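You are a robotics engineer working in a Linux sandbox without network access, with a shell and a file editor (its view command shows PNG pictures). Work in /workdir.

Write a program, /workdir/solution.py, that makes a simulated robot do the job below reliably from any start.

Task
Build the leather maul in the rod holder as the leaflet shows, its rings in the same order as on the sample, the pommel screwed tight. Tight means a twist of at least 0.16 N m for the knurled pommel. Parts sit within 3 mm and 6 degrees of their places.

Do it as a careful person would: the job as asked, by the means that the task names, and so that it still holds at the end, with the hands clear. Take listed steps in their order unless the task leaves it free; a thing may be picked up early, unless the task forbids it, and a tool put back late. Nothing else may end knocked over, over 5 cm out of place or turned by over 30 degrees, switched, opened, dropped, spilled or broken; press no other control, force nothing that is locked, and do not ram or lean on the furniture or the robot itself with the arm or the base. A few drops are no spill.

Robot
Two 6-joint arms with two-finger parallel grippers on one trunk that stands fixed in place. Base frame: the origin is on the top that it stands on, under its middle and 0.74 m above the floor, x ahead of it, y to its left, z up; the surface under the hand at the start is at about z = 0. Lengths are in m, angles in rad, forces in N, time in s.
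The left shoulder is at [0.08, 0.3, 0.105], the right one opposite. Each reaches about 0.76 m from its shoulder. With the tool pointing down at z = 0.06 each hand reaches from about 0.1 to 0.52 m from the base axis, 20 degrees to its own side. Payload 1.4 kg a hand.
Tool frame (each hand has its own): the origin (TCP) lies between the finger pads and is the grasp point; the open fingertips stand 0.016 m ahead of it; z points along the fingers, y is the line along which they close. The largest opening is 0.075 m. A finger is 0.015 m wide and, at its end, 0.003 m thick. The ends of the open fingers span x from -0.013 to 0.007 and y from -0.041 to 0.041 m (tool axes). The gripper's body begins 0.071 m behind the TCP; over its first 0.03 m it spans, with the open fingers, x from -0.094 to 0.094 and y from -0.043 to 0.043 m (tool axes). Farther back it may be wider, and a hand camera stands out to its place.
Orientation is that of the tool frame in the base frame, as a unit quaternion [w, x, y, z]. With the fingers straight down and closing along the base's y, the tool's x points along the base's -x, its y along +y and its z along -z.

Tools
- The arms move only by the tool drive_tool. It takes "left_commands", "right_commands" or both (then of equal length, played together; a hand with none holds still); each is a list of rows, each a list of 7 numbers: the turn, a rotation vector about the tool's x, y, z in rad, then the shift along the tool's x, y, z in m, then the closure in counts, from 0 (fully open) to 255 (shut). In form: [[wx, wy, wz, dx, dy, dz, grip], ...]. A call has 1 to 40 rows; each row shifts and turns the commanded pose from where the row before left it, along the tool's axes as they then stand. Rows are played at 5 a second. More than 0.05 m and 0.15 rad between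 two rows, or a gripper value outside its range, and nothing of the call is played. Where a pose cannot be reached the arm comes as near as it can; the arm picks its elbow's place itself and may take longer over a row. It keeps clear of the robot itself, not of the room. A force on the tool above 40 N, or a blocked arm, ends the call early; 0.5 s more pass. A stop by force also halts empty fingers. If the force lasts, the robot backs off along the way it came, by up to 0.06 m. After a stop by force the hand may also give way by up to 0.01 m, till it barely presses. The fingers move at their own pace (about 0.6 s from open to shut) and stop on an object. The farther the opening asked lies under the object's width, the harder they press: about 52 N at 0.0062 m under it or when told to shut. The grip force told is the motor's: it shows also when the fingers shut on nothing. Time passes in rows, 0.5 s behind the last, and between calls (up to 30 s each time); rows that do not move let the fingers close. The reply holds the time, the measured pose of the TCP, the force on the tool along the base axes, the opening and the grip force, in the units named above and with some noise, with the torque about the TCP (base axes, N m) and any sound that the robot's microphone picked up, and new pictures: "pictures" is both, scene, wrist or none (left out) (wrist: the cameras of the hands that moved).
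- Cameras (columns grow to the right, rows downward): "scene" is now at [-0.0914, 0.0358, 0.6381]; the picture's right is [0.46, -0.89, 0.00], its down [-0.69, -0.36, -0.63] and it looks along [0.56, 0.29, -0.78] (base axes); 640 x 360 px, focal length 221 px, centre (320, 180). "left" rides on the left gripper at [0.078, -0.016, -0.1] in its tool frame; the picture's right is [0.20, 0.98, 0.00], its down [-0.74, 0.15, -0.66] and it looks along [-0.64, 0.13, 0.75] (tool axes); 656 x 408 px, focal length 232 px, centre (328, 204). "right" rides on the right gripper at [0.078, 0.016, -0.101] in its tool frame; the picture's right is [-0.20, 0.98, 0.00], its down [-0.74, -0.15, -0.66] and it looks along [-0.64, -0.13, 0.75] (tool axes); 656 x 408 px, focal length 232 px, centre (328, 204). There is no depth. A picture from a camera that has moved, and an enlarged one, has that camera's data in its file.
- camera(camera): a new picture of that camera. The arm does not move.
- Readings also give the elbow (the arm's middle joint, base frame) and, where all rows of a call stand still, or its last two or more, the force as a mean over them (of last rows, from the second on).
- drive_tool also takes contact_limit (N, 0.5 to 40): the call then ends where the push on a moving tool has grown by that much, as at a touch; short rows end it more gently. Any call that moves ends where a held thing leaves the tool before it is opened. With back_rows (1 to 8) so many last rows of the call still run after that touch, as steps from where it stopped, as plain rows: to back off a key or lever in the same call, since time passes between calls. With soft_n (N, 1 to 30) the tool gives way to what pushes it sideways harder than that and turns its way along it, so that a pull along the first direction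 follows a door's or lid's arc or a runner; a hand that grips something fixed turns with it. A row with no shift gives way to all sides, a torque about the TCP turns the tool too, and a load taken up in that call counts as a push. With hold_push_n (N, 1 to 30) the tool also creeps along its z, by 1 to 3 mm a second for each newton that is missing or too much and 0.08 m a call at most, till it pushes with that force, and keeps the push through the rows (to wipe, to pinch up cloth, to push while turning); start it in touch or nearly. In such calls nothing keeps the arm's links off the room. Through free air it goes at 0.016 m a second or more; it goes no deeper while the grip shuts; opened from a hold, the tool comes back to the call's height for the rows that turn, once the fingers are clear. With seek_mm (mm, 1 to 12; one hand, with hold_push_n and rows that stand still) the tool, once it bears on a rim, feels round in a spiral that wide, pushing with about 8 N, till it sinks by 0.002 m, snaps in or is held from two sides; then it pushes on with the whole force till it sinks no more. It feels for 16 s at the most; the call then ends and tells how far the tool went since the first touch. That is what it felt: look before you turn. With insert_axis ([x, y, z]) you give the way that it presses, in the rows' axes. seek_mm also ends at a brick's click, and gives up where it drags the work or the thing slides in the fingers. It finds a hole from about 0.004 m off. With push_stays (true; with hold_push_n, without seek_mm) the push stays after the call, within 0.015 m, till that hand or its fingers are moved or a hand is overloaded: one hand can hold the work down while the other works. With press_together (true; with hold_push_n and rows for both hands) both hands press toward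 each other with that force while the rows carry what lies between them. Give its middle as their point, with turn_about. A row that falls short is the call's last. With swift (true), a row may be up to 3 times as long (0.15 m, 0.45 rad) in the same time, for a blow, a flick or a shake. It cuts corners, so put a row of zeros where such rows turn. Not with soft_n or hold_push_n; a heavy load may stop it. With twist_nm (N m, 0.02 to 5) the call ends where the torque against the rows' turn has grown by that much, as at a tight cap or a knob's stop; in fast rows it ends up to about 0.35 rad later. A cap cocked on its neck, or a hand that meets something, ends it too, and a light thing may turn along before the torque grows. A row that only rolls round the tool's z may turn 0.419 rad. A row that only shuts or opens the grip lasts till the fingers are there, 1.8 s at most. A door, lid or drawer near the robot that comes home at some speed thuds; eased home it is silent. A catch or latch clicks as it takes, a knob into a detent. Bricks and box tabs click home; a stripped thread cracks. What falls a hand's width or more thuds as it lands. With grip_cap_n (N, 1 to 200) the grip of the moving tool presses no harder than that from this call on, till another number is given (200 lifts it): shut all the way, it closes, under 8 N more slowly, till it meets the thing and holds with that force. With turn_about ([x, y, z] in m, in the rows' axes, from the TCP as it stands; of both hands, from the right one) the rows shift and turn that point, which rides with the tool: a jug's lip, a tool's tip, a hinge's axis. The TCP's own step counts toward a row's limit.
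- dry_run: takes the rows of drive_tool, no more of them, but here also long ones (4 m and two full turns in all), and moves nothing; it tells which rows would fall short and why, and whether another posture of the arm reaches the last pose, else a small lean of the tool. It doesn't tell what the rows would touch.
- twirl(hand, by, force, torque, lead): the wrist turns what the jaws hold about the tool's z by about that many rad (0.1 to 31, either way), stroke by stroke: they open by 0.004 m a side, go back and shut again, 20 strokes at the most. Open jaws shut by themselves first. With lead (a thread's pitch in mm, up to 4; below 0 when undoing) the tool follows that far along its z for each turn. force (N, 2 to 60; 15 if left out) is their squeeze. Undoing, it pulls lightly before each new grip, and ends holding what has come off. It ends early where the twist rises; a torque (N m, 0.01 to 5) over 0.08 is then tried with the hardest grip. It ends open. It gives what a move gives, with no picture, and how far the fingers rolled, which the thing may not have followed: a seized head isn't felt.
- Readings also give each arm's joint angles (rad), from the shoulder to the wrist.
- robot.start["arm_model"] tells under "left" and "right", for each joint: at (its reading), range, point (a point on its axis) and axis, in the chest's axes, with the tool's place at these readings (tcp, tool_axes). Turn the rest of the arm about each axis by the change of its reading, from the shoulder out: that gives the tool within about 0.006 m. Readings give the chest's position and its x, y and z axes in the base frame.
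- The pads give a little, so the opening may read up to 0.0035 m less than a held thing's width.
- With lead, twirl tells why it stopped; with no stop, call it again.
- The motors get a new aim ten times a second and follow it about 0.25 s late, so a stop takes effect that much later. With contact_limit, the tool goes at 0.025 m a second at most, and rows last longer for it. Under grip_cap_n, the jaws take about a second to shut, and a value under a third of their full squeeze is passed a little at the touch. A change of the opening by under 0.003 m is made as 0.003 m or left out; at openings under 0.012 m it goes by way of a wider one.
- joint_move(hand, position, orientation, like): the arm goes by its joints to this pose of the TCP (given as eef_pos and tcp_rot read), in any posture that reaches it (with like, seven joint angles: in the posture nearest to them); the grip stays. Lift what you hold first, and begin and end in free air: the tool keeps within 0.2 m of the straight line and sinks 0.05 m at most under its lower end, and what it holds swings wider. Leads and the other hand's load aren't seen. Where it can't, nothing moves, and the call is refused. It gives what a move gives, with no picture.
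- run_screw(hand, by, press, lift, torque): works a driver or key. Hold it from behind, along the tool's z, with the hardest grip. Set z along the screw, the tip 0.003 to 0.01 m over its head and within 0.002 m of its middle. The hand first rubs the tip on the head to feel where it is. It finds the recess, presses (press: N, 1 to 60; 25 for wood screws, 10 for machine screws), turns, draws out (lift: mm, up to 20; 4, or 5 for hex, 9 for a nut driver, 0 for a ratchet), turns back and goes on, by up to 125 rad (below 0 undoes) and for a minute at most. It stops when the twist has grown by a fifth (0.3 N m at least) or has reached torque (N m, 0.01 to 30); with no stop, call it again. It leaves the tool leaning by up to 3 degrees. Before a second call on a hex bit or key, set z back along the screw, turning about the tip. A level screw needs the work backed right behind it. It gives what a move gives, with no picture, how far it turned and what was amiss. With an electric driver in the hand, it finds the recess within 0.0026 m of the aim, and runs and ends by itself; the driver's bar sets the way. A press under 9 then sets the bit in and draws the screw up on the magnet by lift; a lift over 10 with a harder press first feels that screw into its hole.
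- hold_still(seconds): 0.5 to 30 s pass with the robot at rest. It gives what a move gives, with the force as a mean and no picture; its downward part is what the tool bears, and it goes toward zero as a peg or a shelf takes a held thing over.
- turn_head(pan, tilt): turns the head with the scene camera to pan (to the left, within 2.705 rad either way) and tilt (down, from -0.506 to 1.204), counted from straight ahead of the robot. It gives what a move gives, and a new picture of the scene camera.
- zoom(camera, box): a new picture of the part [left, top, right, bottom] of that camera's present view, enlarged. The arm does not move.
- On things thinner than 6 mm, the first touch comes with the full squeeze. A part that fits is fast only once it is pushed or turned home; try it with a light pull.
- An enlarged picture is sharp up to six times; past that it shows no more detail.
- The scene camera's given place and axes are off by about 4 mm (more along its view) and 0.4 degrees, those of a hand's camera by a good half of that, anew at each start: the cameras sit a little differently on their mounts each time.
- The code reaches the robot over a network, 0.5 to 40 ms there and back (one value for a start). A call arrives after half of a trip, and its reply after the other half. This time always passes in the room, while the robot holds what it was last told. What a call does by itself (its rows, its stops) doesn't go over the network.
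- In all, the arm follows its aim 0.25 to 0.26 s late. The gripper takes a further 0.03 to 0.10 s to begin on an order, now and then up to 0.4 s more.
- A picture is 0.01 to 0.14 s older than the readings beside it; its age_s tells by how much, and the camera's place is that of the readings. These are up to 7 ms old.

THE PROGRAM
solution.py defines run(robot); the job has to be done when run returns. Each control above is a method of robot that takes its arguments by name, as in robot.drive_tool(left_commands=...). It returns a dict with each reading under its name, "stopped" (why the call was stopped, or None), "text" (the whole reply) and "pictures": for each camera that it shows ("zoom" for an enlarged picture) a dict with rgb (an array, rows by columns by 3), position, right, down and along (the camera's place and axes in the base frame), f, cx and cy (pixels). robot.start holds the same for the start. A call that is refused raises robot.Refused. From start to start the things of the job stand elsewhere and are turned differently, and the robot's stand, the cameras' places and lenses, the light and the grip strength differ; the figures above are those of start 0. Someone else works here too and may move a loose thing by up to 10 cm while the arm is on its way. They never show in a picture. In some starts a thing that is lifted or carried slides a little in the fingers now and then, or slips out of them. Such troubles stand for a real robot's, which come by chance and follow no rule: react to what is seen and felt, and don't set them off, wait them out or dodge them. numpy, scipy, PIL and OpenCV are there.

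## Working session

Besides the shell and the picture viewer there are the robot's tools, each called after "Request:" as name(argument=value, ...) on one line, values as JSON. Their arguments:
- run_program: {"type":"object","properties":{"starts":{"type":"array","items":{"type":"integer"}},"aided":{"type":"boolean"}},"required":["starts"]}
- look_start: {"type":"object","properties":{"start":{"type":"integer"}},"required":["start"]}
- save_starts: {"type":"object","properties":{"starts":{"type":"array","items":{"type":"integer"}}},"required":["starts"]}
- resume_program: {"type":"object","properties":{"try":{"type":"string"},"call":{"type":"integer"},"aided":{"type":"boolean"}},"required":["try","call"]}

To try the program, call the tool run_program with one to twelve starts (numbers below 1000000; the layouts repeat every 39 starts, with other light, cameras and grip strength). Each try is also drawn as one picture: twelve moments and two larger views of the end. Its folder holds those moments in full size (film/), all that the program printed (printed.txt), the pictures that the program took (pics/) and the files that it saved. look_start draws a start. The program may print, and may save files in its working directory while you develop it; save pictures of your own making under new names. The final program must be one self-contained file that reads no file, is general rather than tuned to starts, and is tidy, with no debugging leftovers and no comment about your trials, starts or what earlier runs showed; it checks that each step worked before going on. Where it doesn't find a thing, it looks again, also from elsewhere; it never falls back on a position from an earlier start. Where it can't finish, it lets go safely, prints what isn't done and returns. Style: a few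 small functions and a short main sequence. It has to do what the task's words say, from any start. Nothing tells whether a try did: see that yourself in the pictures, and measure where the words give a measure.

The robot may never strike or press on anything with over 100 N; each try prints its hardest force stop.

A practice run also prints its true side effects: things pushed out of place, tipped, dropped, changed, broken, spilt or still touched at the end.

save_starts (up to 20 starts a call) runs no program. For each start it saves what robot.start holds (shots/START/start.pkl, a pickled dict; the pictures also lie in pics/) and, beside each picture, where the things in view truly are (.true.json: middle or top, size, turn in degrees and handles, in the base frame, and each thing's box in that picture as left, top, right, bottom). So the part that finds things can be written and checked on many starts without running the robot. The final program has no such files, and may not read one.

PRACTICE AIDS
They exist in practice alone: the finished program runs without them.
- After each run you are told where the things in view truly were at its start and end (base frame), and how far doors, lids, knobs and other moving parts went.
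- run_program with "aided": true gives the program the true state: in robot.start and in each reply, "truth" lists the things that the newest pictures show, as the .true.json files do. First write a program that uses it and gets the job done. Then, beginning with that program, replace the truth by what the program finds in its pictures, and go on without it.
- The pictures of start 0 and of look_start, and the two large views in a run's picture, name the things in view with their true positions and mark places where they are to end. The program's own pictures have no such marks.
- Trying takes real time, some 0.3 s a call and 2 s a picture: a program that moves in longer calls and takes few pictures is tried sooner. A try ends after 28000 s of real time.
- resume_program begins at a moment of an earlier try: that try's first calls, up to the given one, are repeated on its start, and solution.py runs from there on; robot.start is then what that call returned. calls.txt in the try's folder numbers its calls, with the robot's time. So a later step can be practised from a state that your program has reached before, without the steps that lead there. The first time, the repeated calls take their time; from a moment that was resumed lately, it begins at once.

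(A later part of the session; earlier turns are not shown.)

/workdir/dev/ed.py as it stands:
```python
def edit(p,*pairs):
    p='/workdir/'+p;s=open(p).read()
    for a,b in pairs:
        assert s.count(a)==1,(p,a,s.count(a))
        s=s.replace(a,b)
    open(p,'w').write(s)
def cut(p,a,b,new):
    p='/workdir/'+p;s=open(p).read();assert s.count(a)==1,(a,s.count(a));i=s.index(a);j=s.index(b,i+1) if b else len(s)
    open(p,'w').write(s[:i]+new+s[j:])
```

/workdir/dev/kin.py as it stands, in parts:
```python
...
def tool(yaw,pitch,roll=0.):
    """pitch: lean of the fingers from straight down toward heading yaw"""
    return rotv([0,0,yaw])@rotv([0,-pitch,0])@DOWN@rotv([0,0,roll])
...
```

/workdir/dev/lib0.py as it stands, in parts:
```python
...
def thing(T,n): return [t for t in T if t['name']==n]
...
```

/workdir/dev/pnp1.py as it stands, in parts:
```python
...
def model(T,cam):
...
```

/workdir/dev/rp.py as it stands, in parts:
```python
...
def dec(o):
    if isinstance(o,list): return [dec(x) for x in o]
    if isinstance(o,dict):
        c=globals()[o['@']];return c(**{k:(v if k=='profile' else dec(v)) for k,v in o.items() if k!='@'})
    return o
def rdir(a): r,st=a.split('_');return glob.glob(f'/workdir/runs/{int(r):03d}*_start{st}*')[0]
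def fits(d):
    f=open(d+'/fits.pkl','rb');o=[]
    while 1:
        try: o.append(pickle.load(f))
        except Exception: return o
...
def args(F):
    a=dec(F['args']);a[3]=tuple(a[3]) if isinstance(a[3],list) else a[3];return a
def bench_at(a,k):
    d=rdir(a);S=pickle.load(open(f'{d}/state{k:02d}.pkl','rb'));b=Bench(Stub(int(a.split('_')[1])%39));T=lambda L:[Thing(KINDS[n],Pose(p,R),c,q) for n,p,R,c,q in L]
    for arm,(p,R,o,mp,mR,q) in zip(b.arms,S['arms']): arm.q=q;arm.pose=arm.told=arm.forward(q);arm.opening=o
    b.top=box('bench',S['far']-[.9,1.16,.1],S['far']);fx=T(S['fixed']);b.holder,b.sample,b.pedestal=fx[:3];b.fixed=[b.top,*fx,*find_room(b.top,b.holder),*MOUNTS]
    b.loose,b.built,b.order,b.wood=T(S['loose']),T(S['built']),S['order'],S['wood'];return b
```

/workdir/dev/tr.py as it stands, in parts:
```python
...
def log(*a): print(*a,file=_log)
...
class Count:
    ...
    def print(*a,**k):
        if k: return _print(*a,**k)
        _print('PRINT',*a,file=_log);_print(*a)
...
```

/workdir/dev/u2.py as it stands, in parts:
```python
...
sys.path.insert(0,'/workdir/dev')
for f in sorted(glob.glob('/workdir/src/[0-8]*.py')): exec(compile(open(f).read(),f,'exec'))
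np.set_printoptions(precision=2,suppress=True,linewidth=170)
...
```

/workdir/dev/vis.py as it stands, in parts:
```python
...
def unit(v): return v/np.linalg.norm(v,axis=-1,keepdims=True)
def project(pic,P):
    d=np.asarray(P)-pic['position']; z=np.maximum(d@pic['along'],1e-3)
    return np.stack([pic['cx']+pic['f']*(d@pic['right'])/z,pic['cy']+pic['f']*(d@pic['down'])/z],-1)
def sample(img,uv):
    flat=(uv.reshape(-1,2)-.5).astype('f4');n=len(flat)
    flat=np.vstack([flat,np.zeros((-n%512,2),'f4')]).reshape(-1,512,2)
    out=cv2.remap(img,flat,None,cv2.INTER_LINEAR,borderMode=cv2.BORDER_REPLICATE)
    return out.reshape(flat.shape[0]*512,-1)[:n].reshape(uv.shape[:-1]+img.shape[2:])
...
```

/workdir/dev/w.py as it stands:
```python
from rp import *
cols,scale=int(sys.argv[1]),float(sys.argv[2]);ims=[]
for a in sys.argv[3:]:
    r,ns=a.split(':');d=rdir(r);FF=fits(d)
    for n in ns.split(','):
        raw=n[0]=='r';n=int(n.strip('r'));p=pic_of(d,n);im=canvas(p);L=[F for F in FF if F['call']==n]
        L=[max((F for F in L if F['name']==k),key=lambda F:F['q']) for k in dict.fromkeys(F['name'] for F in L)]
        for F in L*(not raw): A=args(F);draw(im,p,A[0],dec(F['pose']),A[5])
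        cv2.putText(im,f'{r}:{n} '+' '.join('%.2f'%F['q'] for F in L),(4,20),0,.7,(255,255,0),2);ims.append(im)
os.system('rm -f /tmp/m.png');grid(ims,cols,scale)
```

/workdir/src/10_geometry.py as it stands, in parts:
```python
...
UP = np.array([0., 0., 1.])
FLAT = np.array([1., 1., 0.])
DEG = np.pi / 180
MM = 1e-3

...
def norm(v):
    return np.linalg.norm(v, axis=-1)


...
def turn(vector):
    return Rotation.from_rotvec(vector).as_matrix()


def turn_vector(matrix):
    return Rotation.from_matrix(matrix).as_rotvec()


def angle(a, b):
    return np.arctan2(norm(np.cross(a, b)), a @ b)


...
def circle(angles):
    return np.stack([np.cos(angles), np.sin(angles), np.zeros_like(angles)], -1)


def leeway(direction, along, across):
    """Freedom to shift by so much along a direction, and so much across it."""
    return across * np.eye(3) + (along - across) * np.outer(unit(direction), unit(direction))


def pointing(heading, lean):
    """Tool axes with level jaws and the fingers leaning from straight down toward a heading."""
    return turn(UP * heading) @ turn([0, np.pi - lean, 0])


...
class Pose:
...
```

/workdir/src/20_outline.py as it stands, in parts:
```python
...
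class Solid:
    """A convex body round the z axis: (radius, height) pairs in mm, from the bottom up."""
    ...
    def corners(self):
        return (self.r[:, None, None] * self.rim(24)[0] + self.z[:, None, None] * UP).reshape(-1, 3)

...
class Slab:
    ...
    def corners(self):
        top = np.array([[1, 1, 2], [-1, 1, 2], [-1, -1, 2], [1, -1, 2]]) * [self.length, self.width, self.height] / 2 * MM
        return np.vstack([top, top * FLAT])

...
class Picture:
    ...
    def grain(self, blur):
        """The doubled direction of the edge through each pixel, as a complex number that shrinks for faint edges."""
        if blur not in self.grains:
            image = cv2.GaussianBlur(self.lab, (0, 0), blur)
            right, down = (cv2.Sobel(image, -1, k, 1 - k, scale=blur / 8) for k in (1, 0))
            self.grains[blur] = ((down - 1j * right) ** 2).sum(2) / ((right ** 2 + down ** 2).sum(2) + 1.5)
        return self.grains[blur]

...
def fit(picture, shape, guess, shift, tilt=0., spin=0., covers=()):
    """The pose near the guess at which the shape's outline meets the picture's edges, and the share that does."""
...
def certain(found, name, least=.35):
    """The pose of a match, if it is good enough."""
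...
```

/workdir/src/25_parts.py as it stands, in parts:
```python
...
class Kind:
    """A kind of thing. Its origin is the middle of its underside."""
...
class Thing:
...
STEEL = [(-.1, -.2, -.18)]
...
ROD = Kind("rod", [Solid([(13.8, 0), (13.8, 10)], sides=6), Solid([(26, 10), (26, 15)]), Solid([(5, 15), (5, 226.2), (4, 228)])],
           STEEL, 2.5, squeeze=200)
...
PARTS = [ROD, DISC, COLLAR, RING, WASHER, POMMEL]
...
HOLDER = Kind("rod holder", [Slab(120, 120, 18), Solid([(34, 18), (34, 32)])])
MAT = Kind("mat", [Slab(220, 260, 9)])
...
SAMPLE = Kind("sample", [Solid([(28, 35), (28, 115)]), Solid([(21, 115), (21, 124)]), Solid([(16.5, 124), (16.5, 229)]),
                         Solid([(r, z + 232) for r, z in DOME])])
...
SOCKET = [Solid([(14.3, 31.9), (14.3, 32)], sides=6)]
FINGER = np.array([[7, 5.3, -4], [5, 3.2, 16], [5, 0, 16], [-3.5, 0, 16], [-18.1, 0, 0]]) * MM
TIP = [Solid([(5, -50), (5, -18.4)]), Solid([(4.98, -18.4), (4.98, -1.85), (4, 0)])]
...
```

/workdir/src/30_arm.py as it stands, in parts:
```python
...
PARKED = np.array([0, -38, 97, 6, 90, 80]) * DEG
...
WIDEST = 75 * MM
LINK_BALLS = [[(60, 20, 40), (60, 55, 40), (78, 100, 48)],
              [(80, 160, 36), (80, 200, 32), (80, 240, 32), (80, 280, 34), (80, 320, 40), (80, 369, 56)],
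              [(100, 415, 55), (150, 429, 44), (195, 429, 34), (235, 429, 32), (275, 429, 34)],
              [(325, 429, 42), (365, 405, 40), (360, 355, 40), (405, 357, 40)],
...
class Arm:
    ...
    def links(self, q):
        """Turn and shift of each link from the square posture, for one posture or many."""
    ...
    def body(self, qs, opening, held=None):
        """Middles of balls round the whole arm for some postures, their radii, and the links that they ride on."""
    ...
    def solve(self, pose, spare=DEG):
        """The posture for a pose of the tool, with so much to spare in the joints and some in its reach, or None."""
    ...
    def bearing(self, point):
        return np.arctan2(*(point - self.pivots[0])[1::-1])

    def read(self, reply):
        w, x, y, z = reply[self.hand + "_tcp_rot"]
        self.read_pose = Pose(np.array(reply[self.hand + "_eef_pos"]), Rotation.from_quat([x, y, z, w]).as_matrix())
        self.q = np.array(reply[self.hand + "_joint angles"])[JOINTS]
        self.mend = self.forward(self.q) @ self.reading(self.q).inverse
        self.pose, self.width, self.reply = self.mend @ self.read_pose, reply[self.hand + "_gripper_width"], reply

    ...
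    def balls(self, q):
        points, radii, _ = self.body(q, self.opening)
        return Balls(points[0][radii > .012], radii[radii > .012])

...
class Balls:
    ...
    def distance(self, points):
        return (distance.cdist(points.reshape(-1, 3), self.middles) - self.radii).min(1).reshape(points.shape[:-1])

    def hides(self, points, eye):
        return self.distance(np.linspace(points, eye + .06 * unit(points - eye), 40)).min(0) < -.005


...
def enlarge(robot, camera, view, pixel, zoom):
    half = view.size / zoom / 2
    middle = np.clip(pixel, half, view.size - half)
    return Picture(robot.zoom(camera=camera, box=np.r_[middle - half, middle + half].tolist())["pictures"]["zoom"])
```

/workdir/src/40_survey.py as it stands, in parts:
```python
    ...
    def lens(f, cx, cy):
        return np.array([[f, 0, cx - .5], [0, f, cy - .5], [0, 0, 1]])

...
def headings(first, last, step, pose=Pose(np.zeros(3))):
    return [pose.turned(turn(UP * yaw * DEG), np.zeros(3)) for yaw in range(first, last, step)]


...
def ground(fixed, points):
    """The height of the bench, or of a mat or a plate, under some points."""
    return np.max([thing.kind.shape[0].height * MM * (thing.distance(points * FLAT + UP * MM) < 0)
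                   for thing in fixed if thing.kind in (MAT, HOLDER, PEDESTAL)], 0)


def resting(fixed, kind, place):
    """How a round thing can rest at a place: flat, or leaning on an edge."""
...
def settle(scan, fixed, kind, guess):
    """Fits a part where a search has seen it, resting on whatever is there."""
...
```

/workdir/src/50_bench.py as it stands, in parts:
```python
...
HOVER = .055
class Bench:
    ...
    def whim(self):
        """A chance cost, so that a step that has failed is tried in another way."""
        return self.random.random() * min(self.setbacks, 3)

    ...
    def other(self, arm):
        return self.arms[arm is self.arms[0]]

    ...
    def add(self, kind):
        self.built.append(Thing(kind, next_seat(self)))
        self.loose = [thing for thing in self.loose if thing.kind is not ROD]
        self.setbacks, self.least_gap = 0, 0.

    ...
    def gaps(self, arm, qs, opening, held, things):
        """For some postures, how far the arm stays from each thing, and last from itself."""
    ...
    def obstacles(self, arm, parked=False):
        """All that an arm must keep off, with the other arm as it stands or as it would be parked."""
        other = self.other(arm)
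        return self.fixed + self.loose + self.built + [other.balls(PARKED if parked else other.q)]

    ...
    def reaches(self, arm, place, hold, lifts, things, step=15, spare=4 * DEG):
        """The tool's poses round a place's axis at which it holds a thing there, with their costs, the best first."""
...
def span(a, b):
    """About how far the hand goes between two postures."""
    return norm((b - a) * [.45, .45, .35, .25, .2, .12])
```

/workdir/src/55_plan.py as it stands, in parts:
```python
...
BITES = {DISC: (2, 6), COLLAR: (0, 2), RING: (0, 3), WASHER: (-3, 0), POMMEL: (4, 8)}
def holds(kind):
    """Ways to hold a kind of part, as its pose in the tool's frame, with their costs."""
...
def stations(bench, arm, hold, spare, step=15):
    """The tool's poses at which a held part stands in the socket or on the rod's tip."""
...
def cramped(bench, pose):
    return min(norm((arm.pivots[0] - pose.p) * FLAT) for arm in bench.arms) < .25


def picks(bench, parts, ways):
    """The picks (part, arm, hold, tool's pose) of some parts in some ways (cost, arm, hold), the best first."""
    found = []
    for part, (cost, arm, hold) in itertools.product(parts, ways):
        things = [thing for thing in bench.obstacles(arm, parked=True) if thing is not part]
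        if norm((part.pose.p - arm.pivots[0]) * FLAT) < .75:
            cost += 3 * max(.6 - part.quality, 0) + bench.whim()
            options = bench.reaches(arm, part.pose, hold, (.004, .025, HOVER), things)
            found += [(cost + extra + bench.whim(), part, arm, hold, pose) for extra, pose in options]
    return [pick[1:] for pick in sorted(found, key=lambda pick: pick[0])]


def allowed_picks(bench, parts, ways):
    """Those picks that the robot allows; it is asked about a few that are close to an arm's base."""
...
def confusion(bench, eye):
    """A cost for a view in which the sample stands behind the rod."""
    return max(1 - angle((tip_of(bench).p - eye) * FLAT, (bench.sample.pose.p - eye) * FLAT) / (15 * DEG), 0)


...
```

View /tmp/m.png

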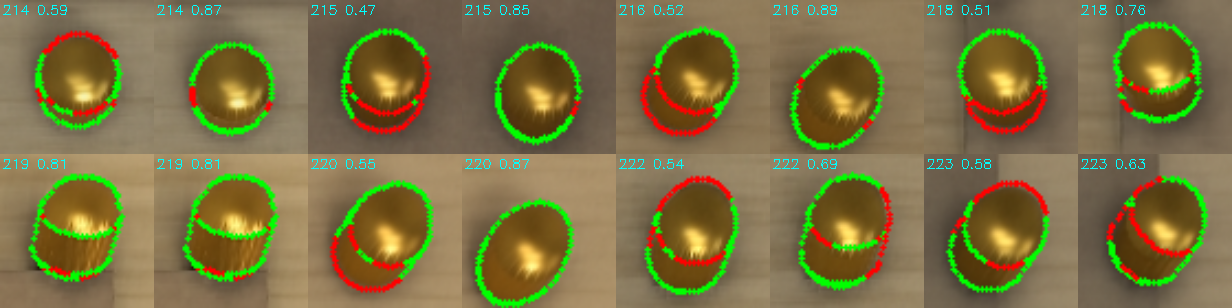

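```bash
cd /workdir/dev; python w.py 3 .65 46_224:716,718,727 46_227:829,831,r827; cat > t12.py <<'E'
from rp import *
# nearest obstacles of an arm at the tool pose of a fit call: run call step hand
a,n,k,h=sys.argv[1],int(sys.argv[2]),int(sys.argv[3]),int(sys.argv[4]);d=rdir(a);F=[F for F in fits(d) if F['call']==n][0];A=args(F);tool=A[5][0][1];part=dec(F['pose'])
b=bench_at(a,k);arm=b.arms[h];L=[l for l in open(d+'/log.txt') if l.startswith('  learn') and arm.hand in l and int(l.split('#')[1].split()[0])<=n][-1]
import re
v=[np.array(x.split(),float) for x in re.findall(r'\[([^\]]*)\]',L)];arm.offsets=v[2]*DEG;arm.shift=np.r_[v[3]*1e-3,0]
print('tool',tool.p*1e3,'lean',angle(tool.axis,-UP)/DEG,'part',part.p*1e3)
for dz in (0,-.015,-.03):
    q=arm.solve(tool+UP*dz,-5*DEG);pts,r,links=arm.body(q,.062);print(dz,(q/DEG).round())
    for t in b.fixed+b.built+b.loose+[b.other(arm).balls(b.other(arm).q)]:
        g=t.distance(pts[0][links>0])-r[links>0]
        if g.min()<.04: i=g.argmin();print('    ',getattr(getattr(t,'kind',0),'name','other arm'),'%.0f'%(g.min()*1e3),'link',links[links>0][i],pts[0][links>0][i]*1e3,'%.0f'%(r[links>0][i]*1e3))
E
python t12.py 46_227 831 18 0; python t12.py 46_224 718 18 1
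```

```text
tool [515.76 -69.66  38.43] lean 44.17058290204232 part [519.81 -81.25  -2.71]
0 [ 34.  52.  55.  38.  62. -29.]
     bench 20 link 5 [548.8  -66.63  25.11] 5
     leaflet 28 link 5 [551.23 -29.48  77.06] 18
     mat 23 link 5 [465.06  60.68  59.82] 30
     rod 14 link 1 [250.51 174.58 265.81] 58
     leather ring 39 link 1 [250.51 174.58 265.81] 58
     leather ring 31 link 1 [250.51 174.58 265.81] 58
     leather ring 24 link 1 [250.51 174.58 265.81] 58
     leather ring 17 link 1 [250.51 174.58 265.81] 58
     leather ring 11 link 1 [250.51 174.58 265.81] 58
     steel washer 10 link 1 [250.51 174.58 265.81] 58
     pommel 7 link 5 [549.96 -70.76  29.27] 5
-0.015 [ 34.  53.  58.  35.  62. -29.]
     bench 5 link 5 [548.8  -66.63  10.11] 5
     leaflet 24 link 5 [527.58 -12.71  88.15] 25
     mat 8 link 5 [465.06  60.68  44.82] 30
     rod 13 link 1 [251.57 173.88 264.15] 58
     leather ring 38 link 1 [251.57 173.88 264.15] 58
     leather ring 30 link 1 [251.57 173.88 264.15] 58
     leather ring 22 link 1 [251.57 173.88 264.15] 58
     leather ring 15 link 1 [251.57 173.88 264.15] 58
     leather ring 9 link 1 [251.57 173.88 264.15] 58
     steel washer 9 link 1 [251.57 173.88 264.15] 58
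     pommel 7 link 5 [549.96 -70.76  14.27] 5
-0.03 [ 34.  53.  60.  32.  62. -29.]
     bench -10 link 5 [548.8  -66.63  -4.89] 5
     leaflet 18 link 5 [527.58 -12.71  73.15] 25
     mat -5 link 5 [465.06  60.68  29.82] 30
     rod 12 link 1 [253.11 172.87 261.68] 58
     leather ring 35 link 1 [253.11 172.87 261.68] 58
     leather ring 27 link 1 [253.11 172.87 261.68] 58
     leather ring 20 link 1 [253.11 172.87 261.68] 58
     leather ring 13 link 1 [253.11 172.87 261.68] 58
     leather ring 7 link 1 [253.11 172.87 261.68] 58
     steel washer 7 link 1 [253.11 172.87 261.68] 58
     pommel 7 link 5 [549.96 -70.76  -0.73] 5
tool [ 146.29 -303.09   41.7 ] lean 39.131662417812976 part [ 139.64 -300.15   -2.77]
0 [-20.   9. 135.  73.  83.  11.]
     bench 21 link 5 [ 236.53 -304.46   40.37] 19
     mat 12 link 5 [ 236.53 -304.46   40.37] 19
     base plate 32 link 5 [ 123.27 -328.05   31.28] 5
-0.015 [-20.  12. 136.  69.  83.  11.]
     bench 6 link 5 [ 236.53 -304.46   25.37] 19
     mat -3 link 5 [ 236.53 -304.46   25.37] 19
     base plate 22 link 5 [ 119.28 -325.71   20.05] 5
-0.03 [-20.  14. 137.  65.  83.  11.]
     bench -9 link 5 [ 236.53 -304.46   10.37] 19
     mat -18 link 5 [ 236.53 -304.46   10.37] 19
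     base plate 17 link 5 [ 119.28 -325.71    5.05] 5
```

View /tmp/m.png

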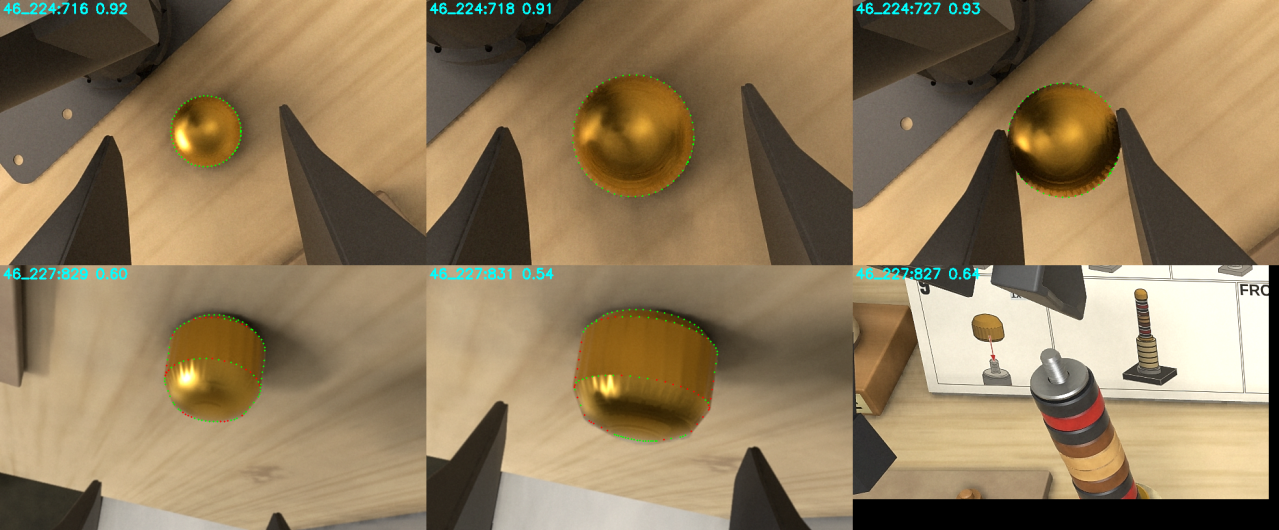

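```bash
cd /workdir/dev && cat all.sh f1.py; sh all.sh f1.py > /tmp/f_old.txt 2>&1; python - <<'E'
from ed import edit
edit('src/30_arm.py',("(80, 320, 40), (80, 369, 56)]","(80, 320, 42), (80, 369, 66)]"),("[(100, 415, 55), (150, 429, 44)","[(100, 415, 60), (150, 429, 46)"))
E
sh all.sh f1.py > /tmp/f_new.txt 2>&1; diff /tmp/f_old.txt /tmp/f_new.txt | cut -c1-200 | head -60; wc -l /tmp/f_new.txt
```

```text
export OMP_NUM_THREADS=1; (python $1 $(seq 0 19) > /tmp/a.txt 2>&1 &  python $1 $(seq 20 38) > /tmp/b.txt 2>&1; wait); cat /tmp/a.txt /tmp/b.txt | tr -s ' ' | tr -d ',' | sed 's/\b0\././g'
from u2 import *
import time
for n in map(int,sys.argv[1:]):
    t0=time.time();b=bench_of(n);o=[];W=set();NW=[]
    for kind in PARTS:
        ways=serving(b,kind);s=kind.name[-3:]+':'
        NW.append("%d/%d"%tuple(sum(w[1] is a for w in ways) for a in b.arms))
        if not ways: o.append(s+'NOSERVE');continue
        L=[p for p in b.loose if p.kind is kind]
        while L:
            O=next(allowed_picks(b,L if kind is not RING else L[:1],ways),None)
            if O:
                part,a,h,_=O;s+=a.hand[0]
                if kind is not ROD and (len(L)==1 or a.hand[0] not in s[4:-1]):
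                    a.pose=min(stations(b,a,h,3*DEG),key=lambda t:t[0]+confusion(b,(t[1]@a.mount).p))[1]+UP*.04;a.q=a.solve(a.pose);w=b.other(a);q=watch_posture(b,w)
                    if q is None: s+='!'
                    else: e=(w.forward(q)@w.mount).p;d=tip_of(b).p-e;W.add('%s%d/%d'%(w.hand[0],round(angle(d*FLAT,a.pose.axis*FLAT)/DEG,-1),round(norm(d)*100/5)*5))
                    a.q=PARKED.copy()
            else:
                part=L[0];P=list(picks(b,[part],[(c,a,h) for a in b.arms for c,h in holds(kind)]))
                ok=any(set_down(b,part,a,h,ways) for c,a,h,p in P[:12])
                s+=P[0][1].hand[0].upper() if ok else '(%s %s %d)'%('noplace' if P else 'nopick',part.pose.p,angle(part.pose.axis,UP)/DEG)
            b.loose.remove(part);L.remove(part)
            if kind is not POMMEL: b.built.append(Thing(kind,next_seat(b)))
        if not b.built: b.built.append(Thing(ROD,next_seat(b)))
        if any(c in s[4:] for c in 'LR(!'): o.append(s)
    b.built=b.built[:1]
    for k in[DISC]*5+[COLLAR]+[RING]*10+[WASHER,POMMEL]: b.add(k)
    a,h,P=longest_stroke(b);o.append('T%s %d@%d'%(a.hand[0],angle(P[0].axis*FLAT,P[2].axis*FLAT)/DEG+.5,angle(P[0].axis,-UP)/DEG+.5))
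    print(n,*o,"h%d,%d"%tuple((b.holder.pose.p[:2]*100).round()),*NW,'%.0fs'%(time.time()-t0),flush=True)
1c1
< 0 rod:L Tl 55@50 h2622 0/5 2/0 2/0 2/0 2/0 2/0 3s
---
> 0 rod:L mel:R Tl 55@50 h2622 0/5 2/0 2/0 2/0 2/0 2/0 3s
10c10
< 9 ing:lllllRllll Tl 80@50 h3116 5/6 4/0 4/0 4/0 4/0 4/0 4s
---
> 9 ing:lllllRllll Tl 80@50 h3116 5/6 4/0 4/0 4/0 4/0 4/0 3s
19c19
< 18 rod:L ing:lRllllllll Tl 80@50 h3215 6/6 4/0 4/0 4/0 4/0 4/0 7s
---
> 18 rod:L ing:lRllllllll Tl 80@50 h3215 6/6 4/0 4/0 4/0 4/0 4/0 6s
24c24
< 23 ing:llllllRlll Tl 70@50 h3121 3/4 4/0 4/0 4/0 4/0 3/0 3s
---
> 23 ing:llllllRlll Tl 70@50 h3121 3/4 4/0 4/0 4/0 4/0 3/0 4s
27c27
< 26 rod:L mel:R Tl 70@50 h3016 3/5 4/0 4/0 4/0 4/0 4/0 8s
---
> 26 rod:L mel:R Tl 70@50 h3016 3/5 4/0 4/0 4/0 4/0 4/0 7s
39 /tmp/f_new.txt
```

```bash
cd /workdir && awk 'length>120{n++} END{print n" lines over 120"}' src/*.py; for f in src/*.py; do awk -v f=$(basename $f .py) 'length>120{print f":"FNR": "$0}' $f; done | cut -c1-200
```

```text
69 lines over 120
20_outline:26:         out, up = norm(points * FLAT) - self.r.max(), np.maximum(self.z[0] - points[..., 2], points[..., 2] - self.z[-1])
20_outline:89:         top = np.array([[1, 1, 2], [-1, 1, 2], [-1, -1, 2], [1, -1, 2]]) * [self.length, self.width, self.height] / 2 * MM
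20_outline:162:     return np.any([np.zeros(len(points))] + [solid.hides(pose.inverse @ points, pose.inverse @ eye) for solid in shape], 0)
20_outline:224:             agreement = sample(self.picture.grain(blur)[..., None].view("f4"), at) * ((along @ [[1], [1j]]) ** 2).view(float)
20_outline:229:             moves = (pulls[0] - pulls[1] + share * .3 * random.normal(size=(15, 24, count))) * random.random((15, 24, 1))
25_parts:53: ROD = Kind("rod", [Solid([(13.8, 0), (13.8, 10)], sides=6), Solid([(26, 10), (26, 15)]), Solid([(5, 15), (5, 226.2), (4, 228)])],
25_parts:92:         return ((back > 0) & (x < .0055 + .1 * back) & (x > -.004 - back) & (out > -.0007) & (out < .004 + .25 * back)).any(1)
30_arm:27:         self.tool = Pose(np.add(model["tcp"], chest), Rotation.from_matrix(np.transpose(model["tool_axes"])).as_matrix())
30_arm:62:                  for back, r in ((3, 3), (12, 4), (26, 7), (45, 11), (65, 14)) for x in np.linspace(8 - r, 1.5 * r - 8 - 1.15 * back, 3)]
30_arm:64:         balls += [(-44, 0, -120, 33), (-44, 0, -160, 33), (40, 0, -122, 15), (85, -16 * np.sign(self.pivots[0, 1]), -112, 22)]
30_arm:70:             points = circle(np.arange(10) * .63) * (r - small) + np.linspace(low + small, high - small, 10)[:, None] * UP
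30_arm:76:         arm = [(k, x * MM, self.pivots[0, 1], z * MM, (r + 2 * k) * MM) for k, link in enumerate(LINK_BALLS) for x, z, r in link]
30_arm:98:         if abs(upper) + abs(fore) - abs(reach) < .002 + .13 * spare or cosine < -.98 or norm(wrist * FLAT) < .05 + .2 * min(spare, 0):
30_arm:135:         around = [Pose(pose.p + .012 * way, turn(np.cross(UP, way) * 2 * DEG) @ pose.R) for way in circle(np.arange(4) * np.pi / 2)]
30_arm:139:         rows = [[*turn_vector(step.R).tolist(), *step.p.tolist(), 0] for step in (a.inverse @ b for a, b in zip(poses, poses[1:]))]
30_arm:211:             self.lead += [way < 0, way > 0] * np.where(abs(went) < .0008, stuck, np.clip((change - went) / 2, -.006, .006))
40_survey:20:         warp = lens(picture.f, *picture.centre) @ picture.pose.R.T @ axes @ np.linalg.inv(lens(view["f"], view["cx"], view["cy"]))
40_survey:22:         layer = cv2.warpPerspective(np.dstack([picture.rgb, margin]).astype("f4"), warp, size, flags=cv2.INTER_LINEAR | cv2.WARP_INVERSE_MAP)
40_survey:67:         return [np.argwhere(labels == k)[:, ::-1] for k in np.argsort(-np.bincount(labels[labels > 0], minlength=3))[:2]]
40_survey:70:         """Poses all over the bench at which a kind's outline lies on edges of its colour, with their scores, the best first."""
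40_survey:73:         edges = np.array([cv2.dilate(way * mask, cv2.getStructuringElement(cv2.MORPH_ELLIPSE, (5, 5))) for way in self.edges])
40_survey:79:             pixels = self.view.project((pose @ points)[:, None] + offsets[:, None] * FLAT).clip(0, self.view.size - 1).astype(int)
40_survey:81:             scores[k, i, :, j] = edges[ways[:, None, None], pixels[:, :, None, 1], pixels[:, None, :, 0]].sum(0) / max(len(ways), 50)
40_survey:126:             guesses = [pose + middle + shift for pose in headings(-4, 5, 4) for shift in .014 * circle(np.arange(4) * np.pi / 2)]
40_survey:135:     holder.pose.R = holder.pose.R @ turn(UP * np.pi / 2 * (np.cos(6 * turn_vector(holder.pose.R.T @ socket.pose.R)[2]) < 0))
40_survey:157:         poses.append(Pose(place * FLAT + UP * radius * np.sin(slope), turn(np.cross(unit(heights @ around), UP) * slope)))
40_survey:188:     for part in sorted((settle(scan, fixed, kind, pose) for score, kind, pose in hits if score > .42), key=lambda part: -part.quality):
40_survey:231:     return [wide] + [enlarge(robot, "scene", wide, wide.project(spot), (wide.pose.inverse @ spot)[2] * 1050 / wide.f) for spot in spots]
40_survey:256:     return np.mean(sample(picture.rgb.astype("f4"), pixels), 0) / np.mean(sample(wide.rgb.astype("f4"), wide.project(points)), 0)
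40_survey:262:     pose = certain(fit(picture, SAMPLE.shape, pose, leeway((pose.p - wide.pose.p) * FLAT, .012, .003) * FLAT), SAMPLE.name, .42)
50_bench:56:         aims = [pointing(arm.bearing(holder.middle) + yaw * DEG, lean * DEG) for yaw in (-20, 0, 20) for lean in (0, 15, 30, 45)]
50_bench:58:         qs = [q for q in qs if self.gaps(arm, q, WIDEST, None, things).min() > .03 and self.gaps(arm, q, WIDEST, None, things)[:-1].min() > .05]
50_bench:62:             guesses = [holder.pose + shift for shift in (0 * UP, *.022 * circle(np.arange(4) * np.pi / 2) @ arm.pose.R.T)]
50_bench:68:         for (swing, roll), arm in itertools.product(((45, -90), (0, -90), (-45, 90), (0, 90), (-60, -90), (90, 90)), self.arms):
50_bench:78:                 colours = sample(view.rgb.astype("f4"), view.project(spots[(self.top.distance(spots) < MM) & (ground(self.fixed, spots) == 0)]))
50_bench:81:                     if thing.quality > .5 and all(other.distance(thing.middle) > .025 for other in self.loose if other.kind is kind):
50_bench:115:         wrist = ((points[:, links == 4][:, 0] - arm.pivots[0]) * circle((np.atleast_2d(qs)[:, 0]) * arm.axes[0, 2])).sum(1)
50_bench:140:         qs = np.vstack([arm.q, goal, PARKED, qs[self.gaps(arm, qs, max(arm.opening, arm.width), arm.held, things).min(0) > .028]])
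50_bench:156:         crowded = self.gaps(arm, goal, WIDEST, arm.held, things[-1:])[0, 0] < .05 and span(self.other(arm).q, PARKED) > .025
50_bench:172:         found = [(pose, [arm.solve(stop, spare) for stop in way]) for pose, way in ways if arm.solve(way[0]) is not None]
50_bench:178:         below = [isinstance(thing, Thing) and thing.corners[:, 2].max() < place.p[2] + .002 for thing in things] + [False]
50_bench:182:         return sorted(((cost, pose) for cost, (pose, _), gap in zip(costs, found, gaps.min(0)) if gap > self.least_gap), key=lambda pair: pair[0])
55_plan:13:         for lean, height in [*itertools.product((62, 68, 76, 86, 100, 116), (.062, .054, .07, .1)), (53, .14), (45, .155), (128, .05)]:
55_plan:15:             yield abs(height - .06) * 30 + abs(lean - 62) / 30, Thing(kind, Pose(UP * height - R @ [0, 0, .004], R).inverse)
55_plan:20:         yield abs(lean - 35) / 15 + (bite != BITES[kind][0]), Thing(kind, Pose(corner - R @ FINGER[2 + (lean <= 0)], R).inverse)
55_plan:84:     others = [other for other in bench.fixed + bench.loose + bench.built if other not in (part, bench.top) and other.kind is not MAT]
55_plan:89:         points = spots[:, None] + attitude @ np.vstack([np.linspace(UP * solid.z[0], UP * solid.z[-1], 12) + solid.r.max() * circle(np.arange(12) * 2.6)
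55_plan:96:         found += [(cost, attitude + spot) for cost, spot in zip(costs[level & (room > .025)], spots[level & (room > .025)])]
55_plan:101:     """Where to put a part so that it can be picked up in one of some ways: the part as it would be, and the tool's pose."""
55_plan:102:     things, arms = [thing for thing in bench.obstacles(arm, parked=True) if thing is not part], {arm, *(way[1] for way in then[:1])}
55_plan:106:             options = [pose for _, pose in bench.reaches(arm, pose, hold, (.01, HOVER), things) if not cramped(bench, pose)]
55_plan:121:     for swing, radius, yaw, lean in itertools.product(range(-90, 91, 15), (.2, .27, .34), (0, -25, 25, -50, 50), (55, 65)):
55_plan:123:         pose = Pose(arm.pivots[0] * FLAT + radius * circle(heading) + UP * .32, pointing(heading + yaw * DEG, lean * DEG))
55_plan:129:             cost = abs(unit((tip - eye.p) * FLAT) @ line) + 2 * norm(tip - eye.p) + radius + .2 * span(arm.q, q) + abs(yaw) / 300
60_pick:17:     steps = [(0, .15, 5), (0, .215, 21), (0, .3, 42)] if arm.hand == "left" else [(0, .125, 25), (.05, .2, 38), (.07, .3, 45)]
60_pick:57:     others = [] if part.kind is ROD else [pose for pose in resting(bench.fixed, part.kind, expected.p) if pose.axis @ expected.axis < .98]
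60_pick:60:     if norm(part.pose.p - expected.p) > .035 or angle(part.pose.axis, expected.axis) > 12 * DEG or arm.solve(above, 0) is None:
60_pick:92:         fits = [fit(picture, kind.shape, guess, leeway(arm.pose.R[:, 1], slide / 2, slide), (.02, 30 * slide), covers=covers)]
60_pick:139:         relays = allowed_picks(bench, parts, [(cost, arm, hold) for arm in bench.arms for cost, hold in holds(parts[0].kind)])
70_fit:7:     return [Solid([(part.kind.radius / MM, ((part.pose.p - origin.p)[2] + z) / MM) for z in (0, part.kind.height)]) for part in parts[-4:]]
70_fit:14:         options = [(cost + confusion(bench, (pose @ arm.mount).p) + bench.whim(), pose) for cost, pose in stations(bench, arm, arm.held, 3 * DEG, step)]
70_fit:17:         self.bench, self.arm, self.mouth, self.station = bench, arm, mouth, min(options, key=lambda option: option[0])[1]
70_fit:59:             holder = certain(fit(picture, HOLDER.shape + SOCKET, holder, doubt, 6 * doubt, 6 * doubt, [(ROD.shape, rod)]), HOLDER.name, .4)
70_fit:100:         tip = certain(fit(picture, TIP + self.stack * first, self.mouth, doubt, min(6 * doubt, .035), covers=covers), "rod's tip")
70_fit:122:         self.side = certain(fit(picture, TIP + self.stack * first, side, shift, .015 * (1 + first), covers=covers), "rod's tip from the side", .3)
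70_fit:169:     picture = enlarge(bench.robot, "scene", bench.wide, bench.wide.project(place @ (UP * kind.height / 2)), 2.5 if kind is ROD else 6)
80_screw:9:     """The arm and the hold that can turn the pommel farthest, and the tool's poses at the start, middle and end of that turn."""
80_screw:45:         """Lowers the open fingers round the pommel at the stroke's end, and measures the stroke on the way to its start."""
90_main:106:     print(f"Not done: {len(bench.built)} of {sum(kind.count for kind in PARTS)} parts are in place, and the pommel is not tight.")
```

```bash
cd /workdir && rm -rf /tmp/src_old && cp -r src /tmp/src_old && cd dev && cat > tidy1.py <<'E'
import glob,os
R={
('20_outline',26):'''        out = norm(points * FLAT) - self.r.max()
        up = np.maximum(self.z[0] - points[..., 2], points[..., 2] - self.z[-1])''',
('20_outline',89):'''        half = np.array([self.length, self.width, self.height]) / 2 * MM
        top = np.array([[1, 1, 2], [-1, 1, 2], [-1, -1, 2], [1, -1, 2]]) * half''',
('20_outline',162):'''    behind = [solid.hides(pose.inverse @ points, pose.inverse @ eye) for solid in shape]
    return np.any([np.zeros(len(points)), *behind], 0)''',
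('20_outline',224):'''            grain = sample(self.picture.grain(blur)[..., None].view("f4"), at)
            agreement = grain * ((along @ [[1], [1j]]) ** 2).view(float)''',
('20_outline',229):'''            moves = pulls[0] - pulls[1] + share * .3 * random.normal(size=(15, 24, count))
            moves *= random.random((15, 24, 1))''',
('25_parts',53):'''ROD = Kind("rod", [Solid([(13.8, 0), (13.8, 10)], sides=6), Solid([(26, 10), (26, 15)]),
                   Solid([(5, 15), (5, 226.2), (4, 228)])], STEEL, 2.5, squeeze=200)''',
('25_parts',54):None,
('25_parts',92):'''        within = (back > 0) & (x < .0055 + .1 * back) & (x > -.004 - back)
        return (within & (out > -.0007) & (out < .004 + .25 * back)).any(1)''',
('30_arm',27):'''        tool_axes = Rotation.from_matrix(np.transpose(model["tool_axes"])).as_matrix()
        self.tool = Pose(np.add(model["tcp"], chest), tool_axes)''',
('30_arm',62):'''                 for back, r in ((3, 3), (12, 4), (26, 7), (45, 11), (65, 14))
                 for x in np.linspace(8 - r, 1.5 * r - 8 - 1.15 * back, 3)]''',
('30_arm',64):'''        balls += [(-44, 0, -120, 33), (-44, 0, -160, 33), (40, 0, -122, 15)]
        balls += [(85, -16 * np.sign(self.pivots[0, 1]), -112, 22)]''',
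('30_arm',70):'''            heights = np.linspace(low + small, high - small, 10)[:, None] * UP
            points = circle(np.arange(10) * .63) * (r - small) + heights''',
('30_arm',76):'''        arm = [(k, x * MM, self.pivots[0, 1], z * MM, (r + 2 * k) * MM)
               for k, link in enumerate(LINK_BALLS) for x, z, r in link]''',
('30_arm',98):'''        stretched = abs(upper) + abs(fore) - abs(reach) < .002 + .13 * spare
        if stretched or cosine < -.98 or norm(wrist * FLAT) < .05 + .2 * min(spare, 0):''',
('30_arm',135):'''        around = [Pose(pose.p + .012 * way, turn(np.cross(UP, way) * 2 * DEG) @ pose.R) for way in COMPASS]''',
('30_arm',139):'''        steps = [a.inverse @ b for a, b in zip(poses, poses[1:])]
        rows = [[*turn_vector(step.R).tolist(), *step.p.tolist(), 0] for step in steps]''',
('30_arm',211):'''            shortfall = np.clip((change - went) / 2, -.006, .006)
            self.lead += [way < 0, way > 0] * np.where(abs(went) < .0008, stuck, shortfall)''',
('40_survey',20):'''        flat_lens = lens(view["f"], view["cx"], view["cy"])
        warp = lens(picture.f, *picture.centre) @ picture.pose.R.T @ axes @ np.linalg.inv(flat_lens)''',
('40_survey',22):'''        layer = cv2.warpPerspective(np.dstack([picture.rgb, margin]).astype("f4"), warp, size,
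                                    flags=cv2.INTER_LINEAR | cv2.WARP_INVERSE_MAP)''',
('40_survey',67):'''        largest = np.argsort(-np.bincount(labels[labels > 0], minlength=3))[:2]
        return [np.argwhere(labels == k)[:, ::-1] for k in largest]''',
('40_survey',70):'''        """Scores and poses, the best first, at which a kind's outline lies on edges of its colour."""''',
('40_survey',73):'''        blot = cv2.getStructuringElement(cv2.MORPH_ELLIPSE, (5, 5))
        edges = np.array([cv2.dilate(way * mask, blot) for way in self.edges])''',
('40_survey',79):'''            pixels = self.view.project((pose @ points)[:, None] + offsets[:, None] * FLAT)
            pixels = pixels.clip(0, self.view.size - 1).astype(int)''',
('40_survey',81):'''            hits = edges[ways[:, None, None], pixels[:, :, None, 1], pixels[:, None, :, 0]]
            scores[k, i, :, j] = hits.sum(0) / max(len(ways), 50)''',
('40_survey',126):'''            guesses = [pose + middle + shift for pose in headings(-4, 5, 4) for shift in .014 * COMPASS]''',
('40_survey',135):'''    crosswise = np.cos(6 * turn_vector(holder.pose.R.T @ socket.pose.R)[2]) < 0
    holder.pose.R = holder.pose.R @ turn(UP * np.pi / 2 * crosswise)''',
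('40_survey',157):'''        lean = turn(np.cross(unit(heights @ around), UP) * slope)
        poses.append(Pose(place * FLAT + UP * radius * np.sin(slope), lean))''',
('40_survey',188):'''    parts = [settle(scan, fixed, kind, pose) for score, kind, pose in hits if score > .42]
    for part in sorted(parts, key=lambda part: -part.quality):''',
('40_survey',231):'''    zooms = (wide.pose.inverse @ spots)[:, 2] * 1050 / wide.f
    return [wide] + [enlarge(robot, "scene", wide, wide.project(spot), zoom) for spot, zoom in zip(spots, zooms)]''',
('40_survey',256):'''    near, far = sample(picture.rgb.astype("f4"), pixels), sample(wide.rgb.astype("f4"), wide.project(points))
    return near.mean(0) / far.mean(0)''',
('40_survey',262):'''    shift = leeway((pose.p - wide.pose.p) * FLAT, .012, .003) * FLAT
    pose = certain(fit(picture, SAMPLE.shape, pose, shift), SAMPLE.name, .42)''',
('50_bench',56):'''        aims = [pointing(arm.bearing(holder.middle) + yaw * DEG, lean * DEG)
                for yaw in (-20, 0, 20) for lean in (0, 15, 30, 45)]''',
('50_bench',58):'''        gaps = [self.gaps(arm, q, WIDEST, None, things) for q in qs]
        qs = [q for q, gap in zip(qs, gaps) if gap.min() > .03 and gap[:-1].min() > .05]''',
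('50_bench',62):'''            guesses = [holder.pose + shift for shift in (0 * UP, *.022 * COMPASS @ arm.pose.R.T)]''',
('50_bench',68):'''        views = (45, -90), (0, -90), (-45, 90), (0, 90), (-60, -90), (90, 90)
        for (swing, roll), arm in itertools.product(views, self.arms):''',
('50_bench',78):'''                bare = spots[(self.top.distance(spots) < MM) & (ground(self.fixed, spots) == 0)]
                colours = sample(view.rgb.astype("f4"), view.project(bare))''',
('50_bench',81):'''                    known = any(other.distance(thing.middle) <= .025 for other in self.loose if other.kind is kind)
                    if thing.quality > .5 and not known:''',
('50_bench',115):'''        ahead = circle(np.atleast_2d(qs)[:, 0] * arm.axes[0, 2])
        wrist = ((points[:, links == 4][:, 0] - arm.pivots[0]) * ahead).sum(1)''',
('50_bench',140):'''        free = self.gaps(arm, qs, max(arm.opening, arm.width), arm.held, things).min(0) > .028
        qs = np.vstack([arm.q, goal, PARKED, qs[free]])''',
('50_bench',156):'''        room = self.gaps(arm, goal, WIDEST, arm.held, things[-1:])[0, 0]
        crowded = room < .05 and span(self.other(arm).q, PARKED) > .025''',
('50_bench',172):'''        ways = [(pose, way) for pose, way in ways if arm.solve(way[0]) is not None]
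        found = [(pose, [arm.solve(stop, spare) for stop in way]) for pose, way in ways]''',
('50_bench',178):'''        below = [isinstance(thing, Thing) and thing.corners[:, 2].max() < place.p[2] + .002 for thing in things]''',
('50_bench',179):'''        room = gaps[~np.array([*below, False])].min(0)''',
('50_bench',182):'''        options = [(cost, pose) for cost, (pose, _), gap in zip(costs, found, gaps.min(0)) if gap > self.least_gap]
        return sorted(options, key=lambda option: option[0])''',
('55_plan',13):'''        level = itertools.product((62, 68, 76, 86, 100, 116), (.062, .054, .07, .1))
        for lean, height in [*level, (53, .14), (45, .155), (128, .05)]:''',
('55_plan',15):'''            tool = Pose(UP * height - R @ [0, 0, .004], R)
            yield abs(height - .06) * 30 + abs(lean - 62) / 30, Thing(kind, tool.inverse)''',
('55_plan',20):'''        tool = Pose(corner - R @ FINGER[2 + (lean <= 0)], R)
        yield abs(lean - 35) / 15 + (bite != BITES[kind][0]), Thing(kind, tool.inverse)''',
('55_plan',84):'''    others = [other for other in bench.fixed + bench.loose + bench.built
              if other not in (part, bench.top) and other.kind is not MAT]
    spiral = circle(np.arange(12) * 2.6)
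    skin = np.vstack([np.linspace(UP * solid.z[0], UP * solid.z[-1], 12) + solid.r.max() * spiral
                      for solid in part.kind.shape])''',
('55_plan',89):'''        points = spots[:, None] + attitude @ skin''',
('55_plan',90):None,
('55_plan',96):'''        free = level & (room > .025)
        found += [(cost, attitude + spot) for cost, spot in zip(costs[free], spots[free])]''',
('55_plan',101):'''    """Where to put a part so that it can then be picked up in one of some ways: the part there, and the tool's pose."""''',
('55_plan',102):'''    things = [thing for thing in bench.obstacles(arm, parked=True) if thing is not part]
    arms = {arm, *(way[1] for way in then[:1])}''',
('55_plan',106):'''            options = bench.reaches(arm, pose, hold, (.01, HOVER), things)
            options = [tool for _, tool in options if not cramped(bench, tool)]''',
('55_plan',121):'''    choices = range(-90, 91, 15), (.2, .27, .34), (0, -25, 25, -50, 50), (55, 65)
    for swing, radius, yaw, lean in itertools.product(*choices):''',
('55_plan',123):'''        place = arm.pivots[0] * FLAT + radius * circle(heading) + UP * .32
        pose = Pose(place, pointing(heading + yaw * DEG, lean * DEG))''',
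('55_plan',129):'''            view_cost = abs(unit((tip - eye.p) * FLAT) @ line) + 2 * norm(tip - eye.p)
            cost = view_cost + radius + .2 * span(arm.q, q) + abs(yaw) / 300''',
('60_pick',17):'''    steps = {"left": [(0, .15, 5), (0, .215, 21), (0, .3, 42)],
             "right": [(0, .125, 25), (.05, .2, 38), (.07, .3, 45)]}[arm.hand]''',
('60_pick',57):'''    rests = [] if part.kind is ROD else resting(bench.fixed, part.kind, expected.p)
    others = [rest for rest in rests if rest.axis @ expected.axis < .98]''',
('60_pick',60):'''    astray = norm(part.pose.p - expected.p) > .035 or angle(part.pose.axis, expected.axis) > 12 * DEG
    if astray or arm.solve(above, 0) is None:''',
('60_pick',92):'''        shift = leeway(arm.pose.R[:, 1], slide / 2, slide)
        fits = [fit(picture, kind.shape, guess, shift, (.02, 30 * slide), covers=covers)]''',
('60_pick',139):'''        any_way = [(cost, arm, hold) for arm in bench.arms for cost, hold in holds(parts[0].kind)]
        relays = allowed_picks(bench, parts, any_way)''',
('70_fit',7):'''    return [Solid([(part.kind.radius / MM, ((part.pose.p - origin.p)[2] + z) / MM) for z in (0, part.kind.height)])
            for part in parts[-4:]]''',
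('70_fit',14):'''        options = [(cost + confusion(bench, (pose @ arm.mount).p) + bench.whim(), pose)
                   for cost, pose in stations(bench, arm, arm.held, 3 * DEG, step)]''',
('70_fit',17):'''        self.bench, self.arm, self.mouth = bench, arm, mouth
        self.station = min(options, key=lambda option: option[0])[1]''',
('70_fit',59):'''            seen = fit(picture, HOLDER.shape + SOCKET, holder, doubt, 6 * doubt, 6 * doubt, [(ROD.shape, rod)])
            holder = certain(seen, HOLDER.name, .4)''',
('70_fit',100):'''        seen = fit(picture, TIP + self.stack * first, self.mouth, doubt, min(6 * doubt, .035), covers=covers)
        tip = certain(seen, "rod's tip")''',
('70_fit',122):'''        found = fit(picture, TIP + self.stack * first, side, shift, .015 * (1 + first), covers=covers)
        self.side = certain(found, "rod's tip from the side", .3)''',
('70_fit',169):'''    pixel = bench.wide.project(place @ (UP * kind.height / 2))
    picture = enlarge(bench.robot, "scene", bench.wide, pixel, 2.5 if kind is ROD else 6)''',
('80_screw',9):'''    """The arm and hold that turn the pommel farthest, and the tool's poses at that turn's start, middle and end."""''',
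('80_screw',45):'''        """Lowers the open fingers round the pommel at the stroke's end, and measures on the way to its start."""''',
('90_main',106):'''    count = sum(kind.count for kind in PARTS)
    print(f"Not done: {len(bench.built)} of {count} parts are in place, and the pommel is not tight.")''',
}
for f in sorted(glob.glob('/tmp/src_old/*.py')):
    n=os.path.basename(f)[:-3];L=open(f).read().split('\n')
    out=[R.get((n,i+1),l) for i,l in enumerate(L)]
    s='\n'.join(l for l in out if l is not None)
    s=s.replace('circle(np.arange(4) * np.pi / 2)','COMPASS')
    if n=='10_geometry': s=s.replace('FLAT = np.array([1., 1., 0.])\n','FLAT = np.array([1., 1., 0.])\nCOMPASS = np.array([[1., 0., 0.], [0., 1., 0.], [-1., 0., 0.], [0., -1., 0.]])\n')
    open('/workdir/src/'+n+'.py','w').write(s)
E
python tidy1.py; cd ..; awk 'length>120{print FILENAME":"FNR": "length}' src/*.py; diff -r /tmp/src_old src | grep -c '^>' ; cd dev; sh all.sh f1.py > /tmp/f_new2.txt 2>&1; diff <(sed 's/ [0-9]*s$//' /tmp/f_new.txt) <(sed 's/ [0-9]*s$//' /tmp/f_new2.txt) && echo same plans
```

```text
136
same plans
```

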